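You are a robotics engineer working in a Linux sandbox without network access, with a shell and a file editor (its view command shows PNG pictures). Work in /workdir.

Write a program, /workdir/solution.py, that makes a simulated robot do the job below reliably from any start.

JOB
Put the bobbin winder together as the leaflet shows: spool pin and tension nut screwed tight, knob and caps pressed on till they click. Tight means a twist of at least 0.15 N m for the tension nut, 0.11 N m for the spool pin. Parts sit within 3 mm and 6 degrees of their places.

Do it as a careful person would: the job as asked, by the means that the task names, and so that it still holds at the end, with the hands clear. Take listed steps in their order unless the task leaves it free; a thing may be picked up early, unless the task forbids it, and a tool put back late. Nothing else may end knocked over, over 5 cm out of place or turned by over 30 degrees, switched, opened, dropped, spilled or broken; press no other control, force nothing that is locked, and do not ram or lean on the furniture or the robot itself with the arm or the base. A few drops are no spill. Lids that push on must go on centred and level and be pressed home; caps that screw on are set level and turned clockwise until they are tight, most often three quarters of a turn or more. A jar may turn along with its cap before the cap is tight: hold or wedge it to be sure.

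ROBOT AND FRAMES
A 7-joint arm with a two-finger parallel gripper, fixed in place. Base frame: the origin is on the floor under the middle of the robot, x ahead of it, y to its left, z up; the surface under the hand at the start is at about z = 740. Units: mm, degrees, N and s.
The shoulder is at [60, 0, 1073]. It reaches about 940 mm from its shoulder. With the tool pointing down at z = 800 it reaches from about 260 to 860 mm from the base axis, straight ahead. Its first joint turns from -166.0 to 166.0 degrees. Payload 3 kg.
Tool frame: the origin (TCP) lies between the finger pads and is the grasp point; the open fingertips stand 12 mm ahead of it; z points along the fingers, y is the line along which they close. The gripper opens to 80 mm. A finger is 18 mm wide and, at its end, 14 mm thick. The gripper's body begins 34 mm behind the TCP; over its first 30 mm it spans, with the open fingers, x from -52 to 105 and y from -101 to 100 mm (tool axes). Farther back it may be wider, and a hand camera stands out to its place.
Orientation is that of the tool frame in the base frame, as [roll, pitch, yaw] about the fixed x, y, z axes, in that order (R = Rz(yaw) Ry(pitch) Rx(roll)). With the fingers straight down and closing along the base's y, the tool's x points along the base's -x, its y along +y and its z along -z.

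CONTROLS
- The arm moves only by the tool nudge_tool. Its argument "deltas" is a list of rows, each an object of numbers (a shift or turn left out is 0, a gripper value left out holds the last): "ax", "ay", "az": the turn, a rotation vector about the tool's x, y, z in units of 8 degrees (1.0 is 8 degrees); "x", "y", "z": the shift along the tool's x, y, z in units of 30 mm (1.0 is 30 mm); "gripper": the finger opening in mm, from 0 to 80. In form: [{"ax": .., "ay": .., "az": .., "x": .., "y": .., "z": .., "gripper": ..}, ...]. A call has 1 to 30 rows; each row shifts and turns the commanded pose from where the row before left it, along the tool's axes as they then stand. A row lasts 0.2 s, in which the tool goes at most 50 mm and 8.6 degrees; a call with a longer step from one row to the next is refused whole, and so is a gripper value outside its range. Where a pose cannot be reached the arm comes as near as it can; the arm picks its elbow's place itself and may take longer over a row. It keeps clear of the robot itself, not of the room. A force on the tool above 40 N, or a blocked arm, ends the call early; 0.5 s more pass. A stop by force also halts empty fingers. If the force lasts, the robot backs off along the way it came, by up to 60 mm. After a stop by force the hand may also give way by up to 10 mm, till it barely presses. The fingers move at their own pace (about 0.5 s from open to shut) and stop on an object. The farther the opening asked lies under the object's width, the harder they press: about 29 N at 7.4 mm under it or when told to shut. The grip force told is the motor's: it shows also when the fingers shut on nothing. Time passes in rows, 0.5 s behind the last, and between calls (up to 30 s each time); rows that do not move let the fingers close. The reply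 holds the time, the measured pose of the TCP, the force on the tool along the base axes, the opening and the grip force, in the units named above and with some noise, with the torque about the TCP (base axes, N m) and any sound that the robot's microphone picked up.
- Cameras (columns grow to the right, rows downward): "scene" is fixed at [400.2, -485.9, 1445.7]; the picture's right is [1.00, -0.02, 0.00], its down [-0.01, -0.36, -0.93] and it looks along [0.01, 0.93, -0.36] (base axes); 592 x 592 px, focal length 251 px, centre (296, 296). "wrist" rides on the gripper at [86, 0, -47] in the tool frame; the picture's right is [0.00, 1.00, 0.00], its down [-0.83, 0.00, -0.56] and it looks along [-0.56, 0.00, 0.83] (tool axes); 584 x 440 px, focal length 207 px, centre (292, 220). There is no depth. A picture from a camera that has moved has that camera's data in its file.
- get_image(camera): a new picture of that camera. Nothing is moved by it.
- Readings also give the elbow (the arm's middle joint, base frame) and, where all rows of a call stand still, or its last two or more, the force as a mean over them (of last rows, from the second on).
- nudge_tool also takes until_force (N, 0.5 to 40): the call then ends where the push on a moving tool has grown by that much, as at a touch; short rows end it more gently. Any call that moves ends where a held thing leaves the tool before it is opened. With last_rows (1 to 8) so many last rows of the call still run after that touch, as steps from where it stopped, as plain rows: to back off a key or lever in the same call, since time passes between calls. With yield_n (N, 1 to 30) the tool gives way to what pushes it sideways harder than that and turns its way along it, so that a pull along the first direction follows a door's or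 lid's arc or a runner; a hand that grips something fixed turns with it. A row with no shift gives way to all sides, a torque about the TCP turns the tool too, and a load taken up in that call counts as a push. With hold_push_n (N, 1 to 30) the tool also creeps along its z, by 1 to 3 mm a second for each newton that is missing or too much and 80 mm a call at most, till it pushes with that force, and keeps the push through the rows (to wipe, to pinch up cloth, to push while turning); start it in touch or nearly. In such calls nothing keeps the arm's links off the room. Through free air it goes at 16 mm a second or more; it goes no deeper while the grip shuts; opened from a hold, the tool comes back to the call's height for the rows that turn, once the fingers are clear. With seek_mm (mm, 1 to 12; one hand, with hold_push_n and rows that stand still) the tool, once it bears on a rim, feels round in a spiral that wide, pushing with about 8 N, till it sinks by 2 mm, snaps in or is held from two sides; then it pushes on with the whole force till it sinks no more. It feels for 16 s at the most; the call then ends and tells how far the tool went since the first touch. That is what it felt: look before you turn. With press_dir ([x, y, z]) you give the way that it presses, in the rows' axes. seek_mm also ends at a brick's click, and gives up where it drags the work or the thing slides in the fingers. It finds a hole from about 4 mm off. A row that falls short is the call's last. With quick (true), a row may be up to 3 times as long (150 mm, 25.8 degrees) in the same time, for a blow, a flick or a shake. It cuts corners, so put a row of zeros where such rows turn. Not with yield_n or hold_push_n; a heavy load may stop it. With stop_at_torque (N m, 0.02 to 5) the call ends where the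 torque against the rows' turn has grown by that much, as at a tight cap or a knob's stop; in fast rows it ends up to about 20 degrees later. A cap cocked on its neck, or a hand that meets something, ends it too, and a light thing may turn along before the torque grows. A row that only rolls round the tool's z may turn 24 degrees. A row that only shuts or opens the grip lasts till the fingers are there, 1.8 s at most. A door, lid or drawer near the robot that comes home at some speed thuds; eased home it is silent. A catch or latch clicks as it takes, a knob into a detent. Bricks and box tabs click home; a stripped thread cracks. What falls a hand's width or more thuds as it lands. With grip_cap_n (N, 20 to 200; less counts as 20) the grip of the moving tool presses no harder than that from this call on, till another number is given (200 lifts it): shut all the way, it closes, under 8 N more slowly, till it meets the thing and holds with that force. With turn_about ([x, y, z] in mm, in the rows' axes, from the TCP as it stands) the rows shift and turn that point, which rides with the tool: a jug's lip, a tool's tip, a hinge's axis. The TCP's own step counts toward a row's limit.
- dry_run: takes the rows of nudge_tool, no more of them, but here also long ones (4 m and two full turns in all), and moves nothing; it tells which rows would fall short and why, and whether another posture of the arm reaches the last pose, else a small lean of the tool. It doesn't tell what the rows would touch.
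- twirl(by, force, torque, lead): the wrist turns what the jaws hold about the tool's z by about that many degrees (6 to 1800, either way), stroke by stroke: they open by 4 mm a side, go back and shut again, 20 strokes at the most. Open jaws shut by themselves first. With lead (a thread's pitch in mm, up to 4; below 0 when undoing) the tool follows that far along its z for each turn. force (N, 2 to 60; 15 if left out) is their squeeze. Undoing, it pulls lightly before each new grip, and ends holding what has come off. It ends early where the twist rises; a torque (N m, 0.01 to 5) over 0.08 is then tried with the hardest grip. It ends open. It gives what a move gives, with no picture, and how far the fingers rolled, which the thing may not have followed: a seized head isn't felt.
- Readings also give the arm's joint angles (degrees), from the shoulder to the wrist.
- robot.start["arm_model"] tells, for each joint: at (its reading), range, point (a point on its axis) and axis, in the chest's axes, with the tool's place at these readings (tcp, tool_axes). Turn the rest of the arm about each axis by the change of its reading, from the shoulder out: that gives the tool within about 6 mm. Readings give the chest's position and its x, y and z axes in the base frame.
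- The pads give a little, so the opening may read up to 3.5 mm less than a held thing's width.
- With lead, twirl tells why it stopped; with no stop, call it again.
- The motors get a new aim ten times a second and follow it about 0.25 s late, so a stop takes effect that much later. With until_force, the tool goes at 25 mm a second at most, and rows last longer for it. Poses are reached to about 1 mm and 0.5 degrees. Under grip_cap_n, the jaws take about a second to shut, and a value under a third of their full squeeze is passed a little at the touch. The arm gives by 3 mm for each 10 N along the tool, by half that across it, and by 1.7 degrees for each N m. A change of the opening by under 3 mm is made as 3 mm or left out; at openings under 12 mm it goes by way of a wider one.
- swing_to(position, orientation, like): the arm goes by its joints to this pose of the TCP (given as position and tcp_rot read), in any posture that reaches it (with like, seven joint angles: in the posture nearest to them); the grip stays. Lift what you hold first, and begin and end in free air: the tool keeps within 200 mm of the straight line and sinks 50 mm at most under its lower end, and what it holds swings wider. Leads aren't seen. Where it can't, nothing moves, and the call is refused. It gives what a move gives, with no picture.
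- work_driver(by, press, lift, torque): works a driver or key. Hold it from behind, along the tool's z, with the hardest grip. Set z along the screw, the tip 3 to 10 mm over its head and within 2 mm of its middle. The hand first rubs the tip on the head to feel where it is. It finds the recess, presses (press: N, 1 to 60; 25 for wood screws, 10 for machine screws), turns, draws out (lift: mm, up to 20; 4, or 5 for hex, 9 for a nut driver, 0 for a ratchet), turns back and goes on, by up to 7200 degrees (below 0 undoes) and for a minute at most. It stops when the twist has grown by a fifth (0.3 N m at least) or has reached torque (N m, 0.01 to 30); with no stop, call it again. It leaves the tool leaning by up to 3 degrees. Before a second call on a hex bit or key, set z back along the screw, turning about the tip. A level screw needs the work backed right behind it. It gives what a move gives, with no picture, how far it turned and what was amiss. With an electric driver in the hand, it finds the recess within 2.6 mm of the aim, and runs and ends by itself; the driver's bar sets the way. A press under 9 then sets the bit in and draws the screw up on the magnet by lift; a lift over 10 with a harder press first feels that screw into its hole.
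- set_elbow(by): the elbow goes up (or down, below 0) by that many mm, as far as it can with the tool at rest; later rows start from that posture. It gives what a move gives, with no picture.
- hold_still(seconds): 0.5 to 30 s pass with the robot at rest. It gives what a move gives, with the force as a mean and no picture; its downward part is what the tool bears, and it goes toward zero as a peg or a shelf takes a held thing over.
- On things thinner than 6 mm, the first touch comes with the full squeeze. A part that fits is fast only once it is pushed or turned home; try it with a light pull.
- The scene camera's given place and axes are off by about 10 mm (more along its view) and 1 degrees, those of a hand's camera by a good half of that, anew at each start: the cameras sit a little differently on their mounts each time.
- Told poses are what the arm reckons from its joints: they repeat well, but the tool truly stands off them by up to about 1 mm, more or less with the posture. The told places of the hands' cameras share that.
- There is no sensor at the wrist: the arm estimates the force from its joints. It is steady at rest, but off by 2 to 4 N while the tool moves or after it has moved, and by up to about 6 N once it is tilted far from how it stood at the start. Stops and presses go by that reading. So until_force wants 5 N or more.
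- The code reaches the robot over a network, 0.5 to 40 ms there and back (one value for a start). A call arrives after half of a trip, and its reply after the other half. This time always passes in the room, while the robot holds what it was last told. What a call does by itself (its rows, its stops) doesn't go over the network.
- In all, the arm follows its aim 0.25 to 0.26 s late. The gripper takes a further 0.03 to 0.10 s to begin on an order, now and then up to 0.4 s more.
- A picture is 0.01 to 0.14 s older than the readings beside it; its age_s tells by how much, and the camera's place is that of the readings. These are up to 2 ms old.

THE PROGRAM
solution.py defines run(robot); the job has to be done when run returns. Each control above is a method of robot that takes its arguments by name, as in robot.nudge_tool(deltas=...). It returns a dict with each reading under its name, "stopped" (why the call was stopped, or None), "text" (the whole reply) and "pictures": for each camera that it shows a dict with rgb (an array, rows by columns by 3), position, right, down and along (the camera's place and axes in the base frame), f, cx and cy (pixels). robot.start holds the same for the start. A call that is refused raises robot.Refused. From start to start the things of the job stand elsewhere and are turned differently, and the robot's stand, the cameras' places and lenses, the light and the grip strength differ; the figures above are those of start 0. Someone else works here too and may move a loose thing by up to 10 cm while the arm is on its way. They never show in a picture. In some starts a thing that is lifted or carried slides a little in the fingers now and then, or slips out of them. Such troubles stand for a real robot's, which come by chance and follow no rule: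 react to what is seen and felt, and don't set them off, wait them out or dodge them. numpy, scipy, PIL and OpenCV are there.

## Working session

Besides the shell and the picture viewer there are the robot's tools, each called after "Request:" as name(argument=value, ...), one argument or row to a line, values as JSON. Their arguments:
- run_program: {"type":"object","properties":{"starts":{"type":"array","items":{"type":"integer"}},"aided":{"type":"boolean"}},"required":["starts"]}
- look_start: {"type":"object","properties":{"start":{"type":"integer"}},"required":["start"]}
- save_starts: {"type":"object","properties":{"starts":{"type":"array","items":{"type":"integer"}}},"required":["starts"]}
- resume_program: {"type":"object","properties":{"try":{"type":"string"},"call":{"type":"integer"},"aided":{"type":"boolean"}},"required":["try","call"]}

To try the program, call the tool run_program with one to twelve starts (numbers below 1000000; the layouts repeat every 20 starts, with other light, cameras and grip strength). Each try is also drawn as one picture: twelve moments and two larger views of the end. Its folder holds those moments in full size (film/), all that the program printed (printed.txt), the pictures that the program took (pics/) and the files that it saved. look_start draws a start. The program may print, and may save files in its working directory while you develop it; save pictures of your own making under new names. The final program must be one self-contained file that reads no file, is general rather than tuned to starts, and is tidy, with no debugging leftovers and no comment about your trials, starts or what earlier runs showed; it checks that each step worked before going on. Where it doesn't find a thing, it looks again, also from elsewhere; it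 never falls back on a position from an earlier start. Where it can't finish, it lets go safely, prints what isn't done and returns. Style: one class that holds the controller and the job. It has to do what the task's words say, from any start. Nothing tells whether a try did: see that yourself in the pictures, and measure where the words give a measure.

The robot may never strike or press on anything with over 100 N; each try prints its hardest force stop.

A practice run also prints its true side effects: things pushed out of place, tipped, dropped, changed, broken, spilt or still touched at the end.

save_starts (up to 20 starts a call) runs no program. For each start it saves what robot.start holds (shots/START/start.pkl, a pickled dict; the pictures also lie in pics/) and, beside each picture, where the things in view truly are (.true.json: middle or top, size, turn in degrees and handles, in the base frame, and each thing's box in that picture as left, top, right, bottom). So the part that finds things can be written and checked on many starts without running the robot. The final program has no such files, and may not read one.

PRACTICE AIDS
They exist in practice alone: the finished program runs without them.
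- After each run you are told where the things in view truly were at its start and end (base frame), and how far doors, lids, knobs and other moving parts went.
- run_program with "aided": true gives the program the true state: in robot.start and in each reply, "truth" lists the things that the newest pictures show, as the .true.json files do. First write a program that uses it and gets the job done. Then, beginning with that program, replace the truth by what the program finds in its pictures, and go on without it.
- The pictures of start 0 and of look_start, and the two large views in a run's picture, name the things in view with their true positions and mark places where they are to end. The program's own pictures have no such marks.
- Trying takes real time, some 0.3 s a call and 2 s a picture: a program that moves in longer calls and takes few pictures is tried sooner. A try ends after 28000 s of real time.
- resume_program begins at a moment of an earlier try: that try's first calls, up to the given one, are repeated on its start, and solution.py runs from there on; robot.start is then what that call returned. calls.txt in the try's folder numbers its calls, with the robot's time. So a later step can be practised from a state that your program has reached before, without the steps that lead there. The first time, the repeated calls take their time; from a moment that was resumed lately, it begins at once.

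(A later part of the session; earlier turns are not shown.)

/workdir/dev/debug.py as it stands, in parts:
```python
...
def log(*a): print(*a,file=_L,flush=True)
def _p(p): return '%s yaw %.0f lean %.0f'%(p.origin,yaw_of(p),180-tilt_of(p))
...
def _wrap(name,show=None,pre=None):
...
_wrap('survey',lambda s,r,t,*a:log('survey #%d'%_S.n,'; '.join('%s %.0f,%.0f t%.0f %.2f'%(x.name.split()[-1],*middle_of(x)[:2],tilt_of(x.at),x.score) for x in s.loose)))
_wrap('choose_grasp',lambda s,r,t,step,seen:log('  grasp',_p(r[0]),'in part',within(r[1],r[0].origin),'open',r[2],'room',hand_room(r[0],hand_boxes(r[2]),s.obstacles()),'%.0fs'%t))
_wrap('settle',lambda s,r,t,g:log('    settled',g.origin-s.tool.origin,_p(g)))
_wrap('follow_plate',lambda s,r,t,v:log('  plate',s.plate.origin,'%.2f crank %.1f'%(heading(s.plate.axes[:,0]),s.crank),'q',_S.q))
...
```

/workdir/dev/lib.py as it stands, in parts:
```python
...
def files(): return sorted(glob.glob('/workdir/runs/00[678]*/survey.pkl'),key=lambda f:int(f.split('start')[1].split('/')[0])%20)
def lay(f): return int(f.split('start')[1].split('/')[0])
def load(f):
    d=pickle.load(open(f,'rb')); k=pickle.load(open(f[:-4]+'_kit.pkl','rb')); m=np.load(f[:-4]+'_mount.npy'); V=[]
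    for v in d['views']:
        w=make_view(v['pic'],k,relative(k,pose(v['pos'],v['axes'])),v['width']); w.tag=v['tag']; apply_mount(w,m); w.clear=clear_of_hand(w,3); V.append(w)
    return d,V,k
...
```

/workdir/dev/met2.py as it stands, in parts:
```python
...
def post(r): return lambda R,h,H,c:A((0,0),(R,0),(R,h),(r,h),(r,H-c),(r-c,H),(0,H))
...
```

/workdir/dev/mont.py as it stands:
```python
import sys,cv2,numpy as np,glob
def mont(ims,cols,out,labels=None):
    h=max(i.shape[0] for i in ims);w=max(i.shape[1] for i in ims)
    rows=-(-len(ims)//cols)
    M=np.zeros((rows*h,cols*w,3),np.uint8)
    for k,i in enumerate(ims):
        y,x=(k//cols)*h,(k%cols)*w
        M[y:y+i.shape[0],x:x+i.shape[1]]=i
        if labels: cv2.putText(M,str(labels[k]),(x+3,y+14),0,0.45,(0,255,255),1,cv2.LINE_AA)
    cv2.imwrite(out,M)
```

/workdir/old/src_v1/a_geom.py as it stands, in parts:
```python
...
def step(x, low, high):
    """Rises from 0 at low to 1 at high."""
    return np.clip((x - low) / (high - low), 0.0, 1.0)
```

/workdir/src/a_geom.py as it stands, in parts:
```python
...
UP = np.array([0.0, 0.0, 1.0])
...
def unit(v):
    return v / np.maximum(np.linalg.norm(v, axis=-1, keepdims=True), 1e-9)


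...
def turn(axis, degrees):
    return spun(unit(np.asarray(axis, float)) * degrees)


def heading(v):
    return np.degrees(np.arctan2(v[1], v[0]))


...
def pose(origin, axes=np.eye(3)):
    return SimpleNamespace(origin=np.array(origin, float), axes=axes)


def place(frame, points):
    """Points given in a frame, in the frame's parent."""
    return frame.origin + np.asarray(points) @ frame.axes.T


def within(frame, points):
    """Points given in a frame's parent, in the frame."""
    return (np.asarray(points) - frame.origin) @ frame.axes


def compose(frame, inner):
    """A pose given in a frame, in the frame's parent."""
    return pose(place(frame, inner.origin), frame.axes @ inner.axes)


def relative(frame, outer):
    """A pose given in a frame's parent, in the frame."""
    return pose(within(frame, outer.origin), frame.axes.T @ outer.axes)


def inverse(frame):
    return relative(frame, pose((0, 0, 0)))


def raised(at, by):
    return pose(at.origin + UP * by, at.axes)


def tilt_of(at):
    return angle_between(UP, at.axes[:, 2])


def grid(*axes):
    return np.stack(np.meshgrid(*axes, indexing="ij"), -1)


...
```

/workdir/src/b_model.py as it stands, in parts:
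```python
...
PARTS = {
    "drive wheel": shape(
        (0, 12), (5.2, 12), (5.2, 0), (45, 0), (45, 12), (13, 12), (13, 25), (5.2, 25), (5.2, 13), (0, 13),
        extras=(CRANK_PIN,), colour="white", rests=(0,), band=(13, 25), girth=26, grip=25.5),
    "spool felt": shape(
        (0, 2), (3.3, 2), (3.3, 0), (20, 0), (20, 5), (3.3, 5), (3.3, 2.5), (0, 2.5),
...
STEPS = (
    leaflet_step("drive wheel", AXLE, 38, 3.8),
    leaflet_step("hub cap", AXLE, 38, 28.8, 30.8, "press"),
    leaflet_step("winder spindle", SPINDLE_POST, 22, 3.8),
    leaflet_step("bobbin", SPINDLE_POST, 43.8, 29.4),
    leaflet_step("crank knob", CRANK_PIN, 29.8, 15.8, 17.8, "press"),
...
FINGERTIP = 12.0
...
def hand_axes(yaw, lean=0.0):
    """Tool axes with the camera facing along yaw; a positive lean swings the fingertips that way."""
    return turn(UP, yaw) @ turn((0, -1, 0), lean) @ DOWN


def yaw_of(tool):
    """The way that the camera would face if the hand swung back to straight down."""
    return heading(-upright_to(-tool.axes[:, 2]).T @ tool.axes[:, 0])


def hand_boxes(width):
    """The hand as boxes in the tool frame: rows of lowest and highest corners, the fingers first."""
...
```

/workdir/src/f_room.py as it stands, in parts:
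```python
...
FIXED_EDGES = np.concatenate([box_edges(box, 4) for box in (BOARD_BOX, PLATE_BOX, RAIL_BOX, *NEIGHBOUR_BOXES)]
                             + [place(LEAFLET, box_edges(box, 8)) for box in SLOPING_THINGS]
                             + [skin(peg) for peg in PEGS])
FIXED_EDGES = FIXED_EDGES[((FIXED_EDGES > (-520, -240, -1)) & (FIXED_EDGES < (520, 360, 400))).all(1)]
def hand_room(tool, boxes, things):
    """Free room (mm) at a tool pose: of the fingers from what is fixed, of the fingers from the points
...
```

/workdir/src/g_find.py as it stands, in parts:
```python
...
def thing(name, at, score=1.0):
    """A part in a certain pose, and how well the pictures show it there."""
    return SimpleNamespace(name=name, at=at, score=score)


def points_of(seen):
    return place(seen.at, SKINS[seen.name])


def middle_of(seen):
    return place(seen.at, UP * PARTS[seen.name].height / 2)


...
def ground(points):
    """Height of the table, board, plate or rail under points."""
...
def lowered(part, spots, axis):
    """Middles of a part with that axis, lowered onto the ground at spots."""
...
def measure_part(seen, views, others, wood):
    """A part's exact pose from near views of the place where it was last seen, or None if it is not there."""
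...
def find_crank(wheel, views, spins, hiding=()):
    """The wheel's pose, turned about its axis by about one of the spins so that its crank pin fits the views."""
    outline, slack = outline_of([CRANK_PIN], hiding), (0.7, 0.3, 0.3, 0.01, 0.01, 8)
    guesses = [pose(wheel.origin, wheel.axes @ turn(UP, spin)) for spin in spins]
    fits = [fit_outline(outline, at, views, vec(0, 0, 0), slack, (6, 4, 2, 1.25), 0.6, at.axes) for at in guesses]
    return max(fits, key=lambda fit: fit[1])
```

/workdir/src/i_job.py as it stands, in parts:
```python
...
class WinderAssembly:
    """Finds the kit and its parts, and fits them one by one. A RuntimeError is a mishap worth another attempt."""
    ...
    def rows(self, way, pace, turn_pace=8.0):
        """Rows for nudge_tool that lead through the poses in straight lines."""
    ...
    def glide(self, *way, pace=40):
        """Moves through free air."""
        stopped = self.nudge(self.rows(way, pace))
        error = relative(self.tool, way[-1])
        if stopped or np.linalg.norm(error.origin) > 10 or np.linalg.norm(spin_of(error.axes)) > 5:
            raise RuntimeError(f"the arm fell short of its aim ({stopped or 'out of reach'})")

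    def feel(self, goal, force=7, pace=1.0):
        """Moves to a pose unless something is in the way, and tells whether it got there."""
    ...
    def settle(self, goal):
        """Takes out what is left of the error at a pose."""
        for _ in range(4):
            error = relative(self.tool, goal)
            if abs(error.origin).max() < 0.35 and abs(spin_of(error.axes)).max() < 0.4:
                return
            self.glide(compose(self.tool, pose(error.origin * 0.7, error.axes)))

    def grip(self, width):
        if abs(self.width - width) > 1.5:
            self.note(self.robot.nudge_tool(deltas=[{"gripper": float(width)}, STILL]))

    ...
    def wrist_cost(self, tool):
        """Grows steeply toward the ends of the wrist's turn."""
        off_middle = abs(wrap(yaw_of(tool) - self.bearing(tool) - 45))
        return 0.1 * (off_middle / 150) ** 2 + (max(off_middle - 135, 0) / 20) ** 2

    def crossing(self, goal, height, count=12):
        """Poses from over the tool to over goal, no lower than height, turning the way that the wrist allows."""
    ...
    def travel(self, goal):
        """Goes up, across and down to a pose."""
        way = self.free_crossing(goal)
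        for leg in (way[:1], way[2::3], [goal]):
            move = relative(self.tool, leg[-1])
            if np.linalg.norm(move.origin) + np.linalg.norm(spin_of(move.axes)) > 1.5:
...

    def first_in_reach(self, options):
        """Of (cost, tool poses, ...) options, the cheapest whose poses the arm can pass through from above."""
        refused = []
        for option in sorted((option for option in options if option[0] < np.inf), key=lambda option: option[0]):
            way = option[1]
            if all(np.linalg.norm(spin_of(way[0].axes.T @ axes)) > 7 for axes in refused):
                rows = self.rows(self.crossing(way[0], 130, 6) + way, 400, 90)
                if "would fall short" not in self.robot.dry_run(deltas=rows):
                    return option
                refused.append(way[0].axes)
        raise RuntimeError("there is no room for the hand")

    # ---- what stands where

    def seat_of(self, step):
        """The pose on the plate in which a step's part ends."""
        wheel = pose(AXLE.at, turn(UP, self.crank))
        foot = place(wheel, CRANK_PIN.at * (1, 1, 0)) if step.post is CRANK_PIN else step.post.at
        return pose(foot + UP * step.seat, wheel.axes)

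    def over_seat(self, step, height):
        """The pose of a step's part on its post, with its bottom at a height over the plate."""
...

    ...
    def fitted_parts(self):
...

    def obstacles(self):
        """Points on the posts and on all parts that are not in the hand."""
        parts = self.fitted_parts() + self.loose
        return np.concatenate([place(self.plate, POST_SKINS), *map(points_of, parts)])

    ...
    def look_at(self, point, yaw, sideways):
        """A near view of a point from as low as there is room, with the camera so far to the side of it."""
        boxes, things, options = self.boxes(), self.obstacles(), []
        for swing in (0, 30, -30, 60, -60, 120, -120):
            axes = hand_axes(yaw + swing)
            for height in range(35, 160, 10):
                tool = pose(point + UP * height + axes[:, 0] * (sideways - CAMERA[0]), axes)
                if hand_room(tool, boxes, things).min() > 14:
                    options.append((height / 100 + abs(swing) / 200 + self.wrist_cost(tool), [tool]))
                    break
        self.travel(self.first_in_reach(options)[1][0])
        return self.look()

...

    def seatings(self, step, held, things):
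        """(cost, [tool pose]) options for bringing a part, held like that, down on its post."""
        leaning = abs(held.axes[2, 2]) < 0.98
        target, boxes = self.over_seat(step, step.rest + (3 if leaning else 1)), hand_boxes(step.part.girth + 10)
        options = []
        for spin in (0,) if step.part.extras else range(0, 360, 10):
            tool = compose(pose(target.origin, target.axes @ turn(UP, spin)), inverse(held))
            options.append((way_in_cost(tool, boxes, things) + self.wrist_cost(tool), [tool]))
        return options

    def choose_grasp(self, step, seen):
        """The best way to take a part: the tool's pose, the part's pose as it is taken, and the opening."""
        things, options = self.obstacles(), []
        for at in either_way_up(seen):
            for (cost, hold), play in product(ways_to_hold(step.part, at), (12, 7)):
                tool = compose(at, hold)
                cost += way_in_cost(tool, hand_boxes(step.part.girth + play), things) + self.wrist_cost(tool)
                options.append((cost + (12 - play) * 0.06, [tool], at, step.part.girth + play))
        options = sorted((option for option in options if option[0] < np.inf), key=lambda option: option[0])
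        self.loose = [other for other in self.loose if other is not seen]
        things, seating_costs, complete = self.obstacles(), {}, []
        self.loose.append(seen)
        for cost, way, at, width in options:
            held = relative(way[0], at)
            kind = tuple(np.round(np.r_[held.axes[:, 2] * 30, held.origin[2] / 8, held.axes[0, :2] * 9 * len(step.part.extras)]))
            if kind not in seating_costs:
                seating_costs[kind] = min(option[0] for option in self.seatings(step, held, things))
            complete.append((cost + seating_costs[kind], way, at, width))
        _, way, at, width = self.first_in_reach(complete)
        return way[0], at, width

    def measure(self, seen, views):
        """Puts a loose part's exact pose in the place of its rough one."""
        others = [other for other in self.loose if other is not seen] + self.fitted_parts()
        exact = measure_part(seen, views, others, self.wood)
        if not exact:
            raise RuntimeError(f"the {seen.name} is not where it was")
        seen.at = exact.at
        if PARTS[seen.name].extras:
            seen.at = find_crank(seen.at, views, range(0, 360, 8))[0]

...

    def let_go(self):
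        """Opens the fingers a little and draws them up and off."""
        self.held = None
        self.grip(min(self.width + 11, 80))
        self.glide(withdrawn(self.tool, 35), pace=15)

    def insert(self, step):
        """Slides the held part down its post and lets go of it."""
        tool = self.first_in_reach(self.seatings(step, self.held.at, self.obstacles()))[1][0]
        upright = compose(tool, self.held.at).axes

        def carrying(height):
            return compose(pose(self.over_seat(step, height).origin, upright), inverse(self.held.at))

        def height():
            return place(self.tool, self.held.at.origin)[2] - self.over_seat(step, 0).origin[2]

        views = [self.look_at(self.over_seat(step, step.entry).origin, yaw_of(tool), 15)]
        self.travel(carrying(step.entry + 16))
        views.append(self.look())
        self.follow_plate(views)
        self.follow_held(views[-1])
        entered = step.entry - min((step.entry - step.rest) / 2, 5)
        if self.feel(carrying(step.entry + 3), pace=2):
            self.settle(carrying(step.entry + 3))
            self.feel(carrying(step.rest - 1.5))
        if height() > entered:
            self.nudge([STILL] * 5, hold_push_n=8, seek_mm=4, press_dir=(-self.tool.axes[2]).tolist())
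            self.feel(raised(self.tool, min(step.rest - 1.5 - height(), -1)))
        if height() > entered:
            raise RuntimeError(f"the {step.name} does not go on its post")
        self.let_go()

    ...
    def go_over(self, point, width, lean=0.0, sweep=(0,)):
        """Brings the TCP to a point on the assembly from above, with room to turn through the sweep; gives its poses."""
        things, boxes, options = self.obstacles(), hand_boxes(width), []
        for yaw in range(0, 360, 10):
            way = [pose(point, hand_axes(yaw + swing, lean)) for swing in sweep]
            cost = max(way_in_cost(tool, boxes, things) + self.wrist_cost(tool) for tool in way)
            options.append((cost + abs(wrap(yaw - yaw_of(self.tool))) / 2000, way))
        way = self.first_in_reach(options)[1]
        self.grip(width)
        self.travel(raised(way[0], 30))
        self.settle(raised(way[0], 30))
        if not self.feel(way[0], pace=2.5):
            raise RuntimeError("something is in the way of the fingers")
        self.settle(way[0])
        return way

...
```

```bash
cd /workdir && cat > src/h_plan.py <<'E'


# ---------------------------------------------------------------------------- ways to hold a part


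def crowding(room):
    """The cost of little room (as hand_room tells it); infinite where the hand would strike."""
    return np.exp(-room / (1, 3, 8)) @ (0.3, 1, 2) if (room > (-1, 0.8, 3)).all() else np.inf


def withdrawn(tool, by):
    """A tool pose moved upward, as steeply as it can go without the pads closing in on what is between them."""
    return pose(tool.origin + by * unit(UP - tool.axes[:, 1] * tool.axes[2, 1]), tool.axes)


def way_in_cost(tool, width, things):
    """The cost of a tool pose and of the way down to it."""
    boxes = hand_boxes(width)
    cost = crowding(hand_room(tool, boxes, things))
    for by in (12, 30) if cost < np.inf else ():
        cost = max(cost, crowding(hand_room(withdrawn(tool, by), boxes, things)))
    return cost + ((180 - tilt_of(tool)) / 70) ** 4


def laid(part, middle, way, tilt):
    """The pose of a part with its top tilted toward a heading. Its x axis is the one that dips."""
    axes = turn(UP, way) @ turn((0, 1, 0), tilt)
    return pose(middle - axes[:, 2] * part.height / 2, axes)


def readings(seen):
    """The poses that a sighting stands for, as far as the part's symmetry leaves a choice."""
    part, tilt, way = PARTS[seen.name], tilt_of(seen.at), heading(seen.at.axes[:, 2])
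    if part.extras:
        return [seen.at]
    if part.reversible:
        leanings = [(way, tilt)] * bool(tilt < 125) + [(way + 180, 180 - tilt)] * bool(tilt > 55)
    else:
        leanings = [(way, tilt)] if tilt < 175 else [(way, tilt) for way in range(0, 360, 45)]
    return [laid(part, middle_of(seen), *leaning) for leaning in leanings]


def holds_from_above(part, at):
    """(cost, tool pose) of the holds along a part's axis."""
    return [(0.0, compose(at, pose(UP * part.grip, hand_axes(yaw)))) for yaw in range(0, 360, 10)]


def holds_across(part, at, slants):
    """(cost, tool pose) of the holds across a fallen part, with the hand at these angles to its axis."""
    (low, high), holds = part.band, []
    band = place(at, UP * np.linspace(low, high, 40)[:, None])
    tips = grid((-9, 9), np.array([-20, -10, 0, 10, 20]) * (1 + part.girth / 40), (-6, FINGERTIP)).reshape(-1, 3)
    for slant, back, height in product(slants, (0, 1), np.linspace(low, high, 5)):
        axes = at.axes @ (hand_axes(180, -slant) if back else hand_axes(0, slant))
        tool = pose(place(at, UP * height) - 3 * axes[:, 2], axes)
        corners = place(tool, tips)
        tool = raised(tool, max((ground(corners) + 1.3 - corners[:, 2]).max(), 0))
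        x, _, z = within(tool, band).T
        length = ((abs(x) < 8.7) & (z > -5.7) & (z < FINGERTIP - 0.3)).mean() * (high - low)
        if length > 4:
            holds.append((0.3 + 3 * np.exp(-length / 6) + 0.005 * height, tool))
    return holds


def holds_for_post(part, at):
    """The holds in which a part can be turned upright: a fallen one by a hand that leans first one way, then the other."""
    tilt = tilt_of(at)
    return ((holds_from_above(part, at) if tilt < 55 else [])
            + (holds_across(part, at, np.arange(max(tilt - 54, 10), min(tilt, 67), 4)) if tilt > 25 else []))


def open_spots(things, count):
    """The spots of the board that lie farthest from everything."""
    spots = grid(np.arange(-220, 221, 20.0), np.arange(-80, 121, 20.0), [0.0]).reshape(-1, 3)
    points = np.r_[things, FIXED_EDGES[abs(FIXED_EDGES[:, 2]) < 30]] * (1, 1, 0)
    room = np.array([np.linalg.norm(points - spot, axis=1).min() for spot in spots]) * (ground(spots) == 0)
    chosen = []
    for _ in range(count):
        chosen.append(spots[room.argmax()])
        room[np.linalg.norm(spots - chosen[-1], axis=1) < 35] = 0
    return np.array(chosen)
E
python3 - <<'E'
s=open('/workdir/src/i_job.py').read()
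old=s[s.index('    def seatings'):s.index('    def measure(')]
new='''    def cost_of(self, tool, width, things):
        return way_in_cost(tool, width, things) + self.wrist_cost(tool)

    def seatings(self, step, held, things):
        """(cost, [tool pose]) options for bringing a part, held like that, down on its post."""
        target = self.over_seat(step, step.rest + (3 if abs(held.axes[2, 2]) < 0.98 else 1))
        tools = [compose(pose(target.origin, target.axes @ turn(UP, spin)), inverse(held))
                 for spin in ((0,) if step.part.extras else range(0, 360, 10))]
        return [(self.cost_of(tool, step.part.girth + 10, things), [tool]) for tool in tools]

    def grasps(self, seen, holds):
        """(cost, [tool pose], part pose, opening) options for taking a part, cheapest first."""
        part, things = PARTS[seen.name], self.obstacles()
        options = [(cost + extra + self.cost_of(tool, part.girth + play, things), [tool], at, part.girth + play)
                   for at in readings(seen) for cost, tool in holds(part, at) for play, extra in ((12, 0), (7, 0.3))]
        return sorted((option for option in options if option[0] < np.inf), key=lambda option: option[0])

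    def ways_to_post(self, step, seen):
        """The grasps that lead straight to the post, each with the whole cost."""
        things, seating_costs, options = self.obstacles(but=seen), {}, []
        for cost, way, at, width in self.grasps(seen, holds_for_post)[:150]:
            held = relative(way[0], at)
            kind = tuple(np.round(np.r_[held.axes[:, 2] * 30, held.origin[2] / 6])) + (cost,) * len(step.part.extras)
            if kind not in seating_costs:
                seating_costs[kind] = min(option[0] for option in self.seatings(step, held, things))
            options.append((cost + seating_costs[kind], way, at, width))
        return options

    def ways_to_better_spot(self, seen):
        """Grasps with a second tool pose that lays the part down where it is easier to take."""
        part, things, tilt = PARTS[seen.name], self.obstacles(but=seen), tilt_of(seen.at)
        rest = min(part.rests, key=lambda rest: abs(rest - tilt))
        release = rest + 18 if tilt > 150 else rest
        targets = []
        for spot, way in product(open_spots(things, 6), range(0, 360, 30)):
            at, dropped = [laid(part, lowered(part, spot[None], laid(part, spot, way, angle).axes[:, 2])[0], way, angle)
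                           for angle in (rest, release)]
            holds = holds_across(part, at, (rest - 44,)) if rest else holds_from_above(part, at)[::4]
            cost = min((cost + self.cost_of(tool, part.girth + 12, things) for cost, tool in holds), default=np.inf)
            targets.append((cost + np.linalg.norm(spot - seen.at.origin) / 1000, dropped))
        targets = sorted(targets, key=lambda target: target[0])[:20]

        def holds(part, at):
            slants = tilt_of(at) - np.arange(-40, 51, 10) if tilt < 150 else (132, 136, 140)
            return holds_across(part, at, slants) if tilt > 25 else holds_from_above(part, at)

        options = []
        for (cost, way, at, width), (later, target) in product(self.grasps(seen, holds)[:20], targets):
            tool = compose(target, relative(at, way[0]))
            options.append((cost + later + self.cost_of(raised(tool, 1), width, things), way + [tool], at, width))
        return options

'''
s=s.replace(old,new)
old=s[s.index('    def first_in_reach'):s.index('    # ---- what stands where')]
new='''    def first_in_reach(self, options, limit=np.inf):
        """Of (cost, tool poses, ...) options under a limit, the cheapest whose poses the arm reaches from above."""
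        refused = []
        for option in sorted((option for option in options if option[0] < limit), key=lambda option: option[0]):
            turns = np.array([tool.axes for tool in option[1]])
            if all(abs(turns - other).max() > 0.12 for other in refused):
                ways = [self.crossing(tool, 130, 6) + [tool] for tool in option[1]]
                if not any("would fall short" in self.robot.dry_run(deltas=self.rows(way, 400, 90)) for way in ways):
                    return option
                refused.append(turns)

    def best_of(self, options):
        option = self.first_in_reach(options)
        if not option:
            raise RuntimeError("there is no room for the hand")
        return option[1:]

'''
s=s.replace(old,new)
s=s.replace('''    def obstacles(self):
        """Points on the posts and on all parts that are not in the hand."""
        parts = self.fitted_parts() + self.loose
''','''    def obstacles(self, but=None):
        """Points on the posts and on the parts that are not in the hand."""
        parts = self.fitted_parts() + [seen for seen in self.loose if seen is not but]
''')
s=s.replace('self.travel(self.first_in_reach(options)[1][0])','self.travel(self.best_of(options)[0][0])')
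s=s.replace('tool = self.first_in_reach(self.seatings(step, self.held.at, self.obstacles()))[1][0]','tool = self.best_of(self.seatings(step, self.held.at, self.obstacles()))[0][0]')
s=s.replace('way = self.first_in_reach(options)[1]','way = self.best_of(options)[0]')
s=s.replace('things, boxes, options = self.obstacles(), hand_boxes(width), []','things, options = self.obstacles(), []').replace('cost = max(way_in_cost(tool, boxes, things) + self.wrist_cost(tool) for tool in way)','cost = max(self.cost_of(tool, width, things) for tool in way)')
old=s[s.index('    def measure('):s.index('    def let_go')]
new='''    def measure(self, seen):
        """Puts a loose part's exact pose, from near views, in the place of its rough one."""
        others, views = [other for other in self.loose if other is not seen] + self.fitted_parts(), []
        self.grip(80)
        for swing, sideways in ((None, 15), (0, 86), (80, 86)):
            top = np.r_[middle_of(seen)[:2], points_of(seen)[:, 2].max()]
            views.append(self.look_at(top, 90 if swing is None else yaw_of(self.tool) + swing, sideways))
            if len(views) > 1:
                exact = measure_part(seen, views, others, self.wood)
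                if not exact:
                    raise RuntimeError(f"the {seen.name} is not where it was")
                seen.at = exact.at
                if tilt_of(seen.at) < 0.5:
                    break
        if PARTS[seen.name].extras:
            seen.at = find_crank(seen.at, views, range(0, 360, 8))[0]

    def take(self, seen, tool, at, width):
        """Grips a part, which has the pose at, with the tool at that pose, and lifts it."""
        part = PARTS[seen.name]
        by_touch = part.band[1] < 3
        near = withdrawn(tool, max(points_of(seen)[:, 2].max() + 18 - tool.origin[2], 15))
        self.grip(width)
        self.travel(near)
        self.settle(near)
        self.feel(withdrawn(tool, 4), pace=2.5)
        self.feel(raised(tool, -2.5 if by_touch else 0), 6, 0.5)
        if self.tool.origin[2] > tool.origin[2] + 2.5:
            raise RuntimeError(f"something is in the way of the {seen.name}")
        self.grip(0)
        if not part.girth * 0.8 - 1 < self.width < 2 * part.radius + 3:
            raise RuntimeError(f"the fingers have missed the {seen.name}")
        held = relative(self.tool, at)
        held.origin[1:] = 0, FINGERTIP if by_touch else held.origin[2]
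        held.axes = turn(np.cross(held.axes[:, 2], (0, 1, 0)), -np.degrees(held.axes[1, 2])) @ held.axes
        self.loose = [other for other in self.loose if other is not seen]
        self.held, self.taken_from = thing(seen.name, held), self.tool
        self.glide(withdrawn(self.tool, 20), pace=10)

    def set_down(self, tool):
        """Lowers the held part till it touches, with the tool at about that pose, and lets go of it."""
        self.travel(withdrawn(tool, 25))
        self.feel(withdrawn(tool, 4), pace=2.5)
        self.feel(raised(tool, -1.5), 6, 0.5)
        self.loose.append(thing(self.held.name, compose(self.tool, self.held.at)))
        self.let_go()

    def fetch(self, step):
        """Takes up the step's part in a way that suits its post, after moving it to a better spot if need be."""
        for limit in (3, 4, np.inf):
            sightings = [seen for seen in self.loose if seen.name == step.name]
            if not sightings:
                raise RuntimeError(f"the {step.name} is not to be seen")
            seen = max(sightings, key=lambda seen: seen.score)
            self.measure(seen)
            direct = self.ways_to_post(step, seen)
            option = (self.first_in_reach(direct, limit if tilt_of(seen.at) > 25 else np.inf)
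                      or self.first_in_reach(self.ways_to_better_spot(seen), limit + 3))
            way, at, width = option[1:] if option else self.best_of(direct)
            self.take(seen, way[0], at, width)
            if len(way) == 1:
                return
            self.set_down(way[1])
        raise RuntimeError(f"the {step.name} cannot be taken in a way that suits its post")

'''
s=s.replace(old,new)
s=s.replace('''            self.held = None
            self.travel(withdrawn(self.taken_from, 70))
            self.feel(self.taken_from, pace=2)
        self.let_go()
''','''            self.set_down(self.taken_from)
        else:
            self.let_go()
''')
open('/workdir/src/i_job.py','w').write(s)
s=open('/workdir/dev/debug.py').read()
old=s[s.index("_wrap('choose_grasp'"):s.index("_wrap('settle'")]
new='''_wrap('take',pre=lambda s,seen,tool,at,wd:log('  grasp',_p(tool),'in part',within(at,tool.origin),'open',wd,'room',hand_room(tool,hand_boxes(wd),s.obstacles())))
_wrap('set_down',pre=lambda s,tool:log('  set down',_p(tool)))
_wrap('ways_to_post',lambda s,r,t,*a:log('  direct cost %.2f (%.0fs)'%(min([o[0] for o in r],default=np.inf),t)))
_wrap('ways_to_better_spot',lambda s,r,t,*a:log('  move cost %.2f (%.0fs)'%(min([o[0] for o in r],default=np.inf),t)))
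'''
s=s.replace(old,new)
open('/workdir/dev/debug.py','w').write(s)
E
cat > dev/plan.py <<'E'
from lib import *
class Fake:
    def dry_run(s,**k): return {}
sl=lambda p: -np.degrees(np.arcsin(p.axes[2,0]))
for f in files()[1:]:
    if len(sys.argv)>1 and lay(f)%20 not in map(int,sys.argv[1:]): continue
    k=pickle.load(open(f[:-4]+'_kit.pkl','rb')); R=pickle.load(open(f[:-4]+'_det.pkl','rb'))
    w=WinderAssembly.__new__(WinderAssembly); w.robot=Fake(); w.kit=k; w.plate=pose((0,0,0)); w.crank=0; w.fitted=[]; w.held=None; w.width=80
    w.tool=pose((0,0,150),hand_axes(90)); w.reply={'joint angles':[0]*7}
    for r in R:
        P=PARTS[r.name]; t=tilt_of(r.at)
        if t<15 or 'spring' in r.name: t=0
        if t>70: t=P.rests[1]
        h=heading(r.at.axes[:,2]) if t else 0; a=laid(P,middle_of(r),h,t); r.at=laid(P,lowered(P,middle_of(r)[None],a.axes[:,2])[0],h,t)
    w.loose=R
    for st in STEPS:
        seen=[r for r in w.loose if r.name==st.name][0]
        if tilt_of(seen.at)<1 and st.name in('drive wheel','tension disc','spool felt'): w.loose=[r for r in w.loose if r is not seen]; w.fitted.append(st); continue
        for rep in range(2):
            t=time.time(); D=w.ways_to_post(st,seen); o=w.first_in_reach(D); s='%2d %-14s t%3.0f '%(lay(f)%20,st.name,tilt_of(seen.at))
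            if o:
                C,(tool,),at,wd=o; room=hand_room(tool,hand_boxes(wd),w.obstacles())
                c,(put,)=min(w.seatings(st,relative(tool,at),w.obstacles(but=seen)),key=lambda o:o[0])
                if tilt_of(at)>1 or C>1.5: print(s+'C%.1f pick %4.0f/%3.0f h%.0f +%d'%(C,yaw_of(tool),sl(tool),within(at,tool.origin)[2],wd-st.part.girth),room.round(0),'put %4.0f/%3.0f c%.1f'%(yaw_of(put),sl(put),c),'%.0fs'%(time.time()-t))
                if C<3: break
            t=time.time(); o=w.first_in_reach(w.ways_to_better_spot(seen))
            if not o: print(s+'NO MOVE',middle_of(seen)); break
            C,(a,b),at,wd=o; seen.at=compose(b,relative(a,at))
            print(s+'MOVE C%.1f pick %4.0f/%3.0f +%d'%(C,yaw_of(a),sl(a),wd-st.part.girth),hand_room(a,hand_boxes(wd),w.obstacles(but=seen)).round(0),'to',middle_of(seen).round(0),'head %.0f'%heading(seen.at.axes[:,2]),'%.0fs'%(time.time()-t))
        w.loose=[r for r in w.loose if r is not seen]; w.fitted.append(st)
E
(python3 dev/plan.py 0 1 2 3 4 5 6 7 8 9 > /tmp/a.txt 2>&1 &  python3 dev/plan.py 10 11 12 13 14 15 16 17 18 19 > /tmp/b.txt 2>&1; wait); cat /tmp/a.txt /tmp/b.txt
```

```text
 0 spool pin      t 98 MOVE C2.8 pick  143/-10 +12 [ 1. 25. 19.] to [200. -40.   8.] head 0 2s
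 0 spool pin      t 98 C2.3 pick   -0/-46 h46 +12 [ 1.  6. 17.] put   50/ 52 c0.5 1s
 0 spool          t 90 C1.6 pick  -92/-38 h39 +12 [ 3.  6. 19.] put   30/ 52 c0.5 3s
 1 bobbin         t 36 C0.8 pick -103/-35 h13 +12 [ 0.  6. 23.] put -160/  0 c0.1 1s
 1 crank knob     t 83 C1.8 pick -121/-38 h31 +12 [ 1.  6. 17.] put  150/ 45 c0.3 2s
 1 spool pin      t 98 MOVE C3.2 pick  122/ 10 +12 [ 1. 25. 14.] to [-180.   -0.    8.] head -120 1s
 1 spool pin      t 98 C2.6 pick -120/-42 h46 +12 [ 1.  6. 13.] put   50/ 56 c0.9 1s
 1 spool          t 90 MOVE C2.6 pick  159/ -0 +12 [ 7. 25.  9.] to [-200.   40.   16.] head -150 2s
 1 spool          t 90 C1.5 pick -150/-42 h39 +12 [ 3.  6. 20.] put   30/ 48 c0.4 3s
 2 spool pin      t 98 NO MOVE [-59.34 -93.93   7.63]
 2 spool cap      t 24 C0.7 pick  -89/-24 h14 +12 [ 1.  6. 25.] put  160/  0 c0.3 0s
 3 hub cap        t 20 C1.2 pick   81/ 18 h14 +12 [-0.  6. 13.] put  140/  0 c0.3 0s
 3 spool pin      t 98 C2.5 pick -111/-46 h46 +12 [ 1.  6. 12.] put   50/ 52 c0.5 1s
 4 tension spring t  0 NO MOVE [-103.26  130.05    7.35]
 4 spool pin      t 98 MOVE C4.4 pick  133/ 10 +12 [ 1. 25.  4.] to [-180.    0.    8.] head 120 1s
 4 spool pin      t 98 C2.6 pick  120/-42 h46 +12 [ 1.  6. 12.] put   50/ 56 c0.9 1s
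 5 crank knob     t 83 C2.0 pick -119/-34 h31 +12 [ 1.  6. 14.] put  150/ 49 c0.4 1s
 5 tension spring t  0 NO MOVE [-131.93  108.22    7.35]
 6 crank knob     t 83 NO MOVE [  5.36 -84.95   8.84]
 6 tension spring t  0 C2.1 pick   80/ -0 h14 +12 [2. 5. 3.] put  160/ -0 c0.5 0s
 6 spool pin      t 98 MOVE C2.4 pick  157/  0 +12 [ 1. 25. 25.] to [-200.  -60.    8.] head -90 2s
 6 spool pin      t 98 C2.3 pick  -90/-46 h46 +12 [ 1.  6. 17.] put   50/ 52 c0.5 1s
 7 crank knob     t 83 C3.4 pick -156/ 18 h22 +12 [1. 6. 5.] put   10/-65 c1.0 0s
 7 crank knob     t 83 MOVE C2.9 pick   24/ -0 +12 [ 1. 25. 19.] to [-200.  -20.    9.] head 180 2s
 7 crank knob     t 83 C1.6 pick -180/-38 h25 +12 [ 1.  6. 24.] put  170/ 45 c0.3 1s
 7 tension spring t  0 NO MOVE [-151.    114.91    7.35]
 7 spool pin      t 98 MOVE C4.5 pick  -52/-20 +12 [ 1. 25.  6.] to [200.  40.   8.] head -0 1s
 7 spool pin      t 98 C2.3 pick   -0/-46 h46 +12 [ 1.  6. 17.] put   40/ 52 c0.5 1s
 8 tension spring t  0 C1.7 pick  120/ -0 h14 +12 [2. 6. 5.] put  150/ -0 c0.5 0s
 8 spool pin      t 98 MOVE C2.5 pick  -95/-10 +12 [ 1. 25. 23.] to [-200.  -60.    8.] head -90 2s
 8 spool pin      t 98 C2.3 pick  -90/-46 h46 +12 [ 1.  6. 17.] put   50/ 52 c0.5 1s
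 8 spool cap      t 34 C0.8 pick  178/-34 h14 +12 [ 2.  6. 15.] put  160/  0 c0.3 1s
 9 crank knob     t 83 C2.8 pick   39/-46 h31 +12 [1. 6. 4.] put  160/ 37 c0.2 0s
 9 spool pin      t 98 MOVE C3.0 pick   65/  0 +12 [13. 25. 14.] to [200.  40.   8.] head -0 1s
 9 spool pin      t 98 C2.3 pick   -0/-46 h46 +12 [ 1.  6. 17.] put   40/ 52 c0.5 1s
10 spool pin      t 98 MOVE C2.9 pick  -95/ 10 +12 [ 1. 22. 16.] to [-180.   20.    8.] head 120 2s
10 spool pin      t 98 C2.6 pick  120/-42 h46 +12 [ 1.  6. 13.] put   50/ 56 c0.9 1s
11 crank knob     t 83 C7.8 pick  -39/-34 h25 +12 [-1.  2.  3.] put  160/ 49 c0.5 0s
11 crank knob     t 83 MOVE C8.8 pick  -39/-30 +12 [-1.  4.  3.] to [-200.   20.    9.] head -150 1s
11 crank knob     t 83 C1.7 pick -150/-38 h28 +12 [ 1.  6. 19.] put  160/ 45 c0.3 2s
11 tension spring t  0 NO MOVE [-150.16  116.2     7.35]
11 spool pin      t 98 C2.5 pick -120/-46 h56 +12 [ 1.  6. 16.] put   50/ 52 c0.4 1s
11 spool cap      t 34 C0.7 pick  -86/-34 h14 +12 [ 1.  6. 25.] put  150/  0 c0.3 1s
12 spool pin      t 98 MOVE C3.0 pick -133/-10 +12 [ 1. 25. 14.] to [200. -40.   8.] head 0 2s
12 spool pin      t 98 C2.3 pick   -0/-46 h46 +12 [ 1.  6. 17.] put   50/ 52 c0.5 1s
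13 crank knob     t 83 NO MOVE [ 78.5  -80.98   8.84]
13 spool pin      t 98 MOVE C4.2 pick -151/-30 +12 [ 1. 25.  5.] to [200.  40.   8.] head -0 1s
13 spool pin      t 98 C2.3 pick   -0/-46 h46 +12 [ 1.  6. 17.] put   20/ 52 c0.6 1s
13 spool cap      t 29 C0.7 pick  -88/-29 h14 +12 [ 1.  6. 25.] put  150/  0 c0.3 1s
14 hub cap        t 21 C0.7 pick   78/ 19 h14 +12 [ 0.  6. 24.] put  140/ -0 c0.3 0s
14 spool pin      t 98 MOVE C3.1 pick -173/  0 +12 [ 1. 25. 12.] to [200.  40.   8.] head -0 2s
14 spool pin      t 98 C2.3 pick   -0/-46 h46 +12 [ 1.  6. 17.] put   50/ 52 c0.5 1s
15 spool pin      t 98 MOVE C6.2 pick  -52/-30 +12 [ 1. 25.  3.] to [200.  40.   8.] head 0 1s
15 spool pin      t 98 C2.3 pick   -0/-46 h46 +12 [ 1.  6. 17.] put   40/ 52 c0.5 1s
16 hub cap        t 28 C1.4 pick  -92/-28 h14 +12 [-0.  6. 25.] put  140/ -0 c0.3 1s
16 winder spindle t  0 C1.7 pick   70/ -0 h26 +12 [10.  2. 12.] put  180/ -0 c0.7 0s
16 tension spring t  0 C2.0 pick   90/ -0 h14 +12 [2. 6. 4.] put  150/ -0 c0.5 0s
16 spool pin      t 98 NO MOVE [-135.66   27.84    8.12]
17 hub cap        t 29 C1.0 pick  -91/-28 h14 +12 [-0.  6. 25.] put  140/ -0 c0.3 1s
17 bobbin         t 22 C1.0 pick   89/ 22 h13 +12 [-0.  6. 18.] put -170/ -0 c0.2 0s
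17 crank knob     t 83 MOVE C3.1 pick  120/ -0 +12 [ 1. 25. 16.] to [200. -40.   9.] head -0 1s
17 crank knob     t 83 C1.7 pick   -0/-38 h25 +12 [ 1.  6. 24.] put  170/ 45 c0.3 1s
17 tension spring t  0 C1.6 pick   90/ -0 h14 +12 [2. 6. 6.] put  130/ -0 c0.5 0s
17 spool pin      t 98 MOVE C2.9 pick   73/-20 +12 [ 1. 14. 20.] to [200. -40.   8.] head -0 1s
17 spool pin      t 98 C2.2 pick   -0/-46 h46 +12 [ 1.  6. 17.] put   40/ 52 c0.5 1s
18 hub cap        t 24 C0.8 pick   87/ 24 h14 +12 [ 1.  6. 16.] put  140/ -0 c0.3 0s
18 crank knob     t 83 NO MOVE [-12.88 -82.62   8.84]
18 spool          t 90 C1.5 pick  -94/-38 h39 +12 [ 3.  6. 19.] put   30/ 52 c0.5 2s
18 spool cap      t 37 C1.0 pick  178/-37 h14 +12 [ 2.  6. 12.] put  150/ -0 c0.3 1s
19 spool pin      t 98 MOVE C3.1 pick  -99/-10 +12 [ 1. 25. 13.] to [200. -40.   8.] head -0 1s
19 spool pin      t 98 C2.3 pick   -0/-46 h46 +12 [ 1.  6. 17.] put   40/ 52 c0.5 1s
19 spool cap      t 29 C0.8 pick  -69/-29 h14 +12 [ 3.  6. 23.] put  140/  0 c0.3 1s
```

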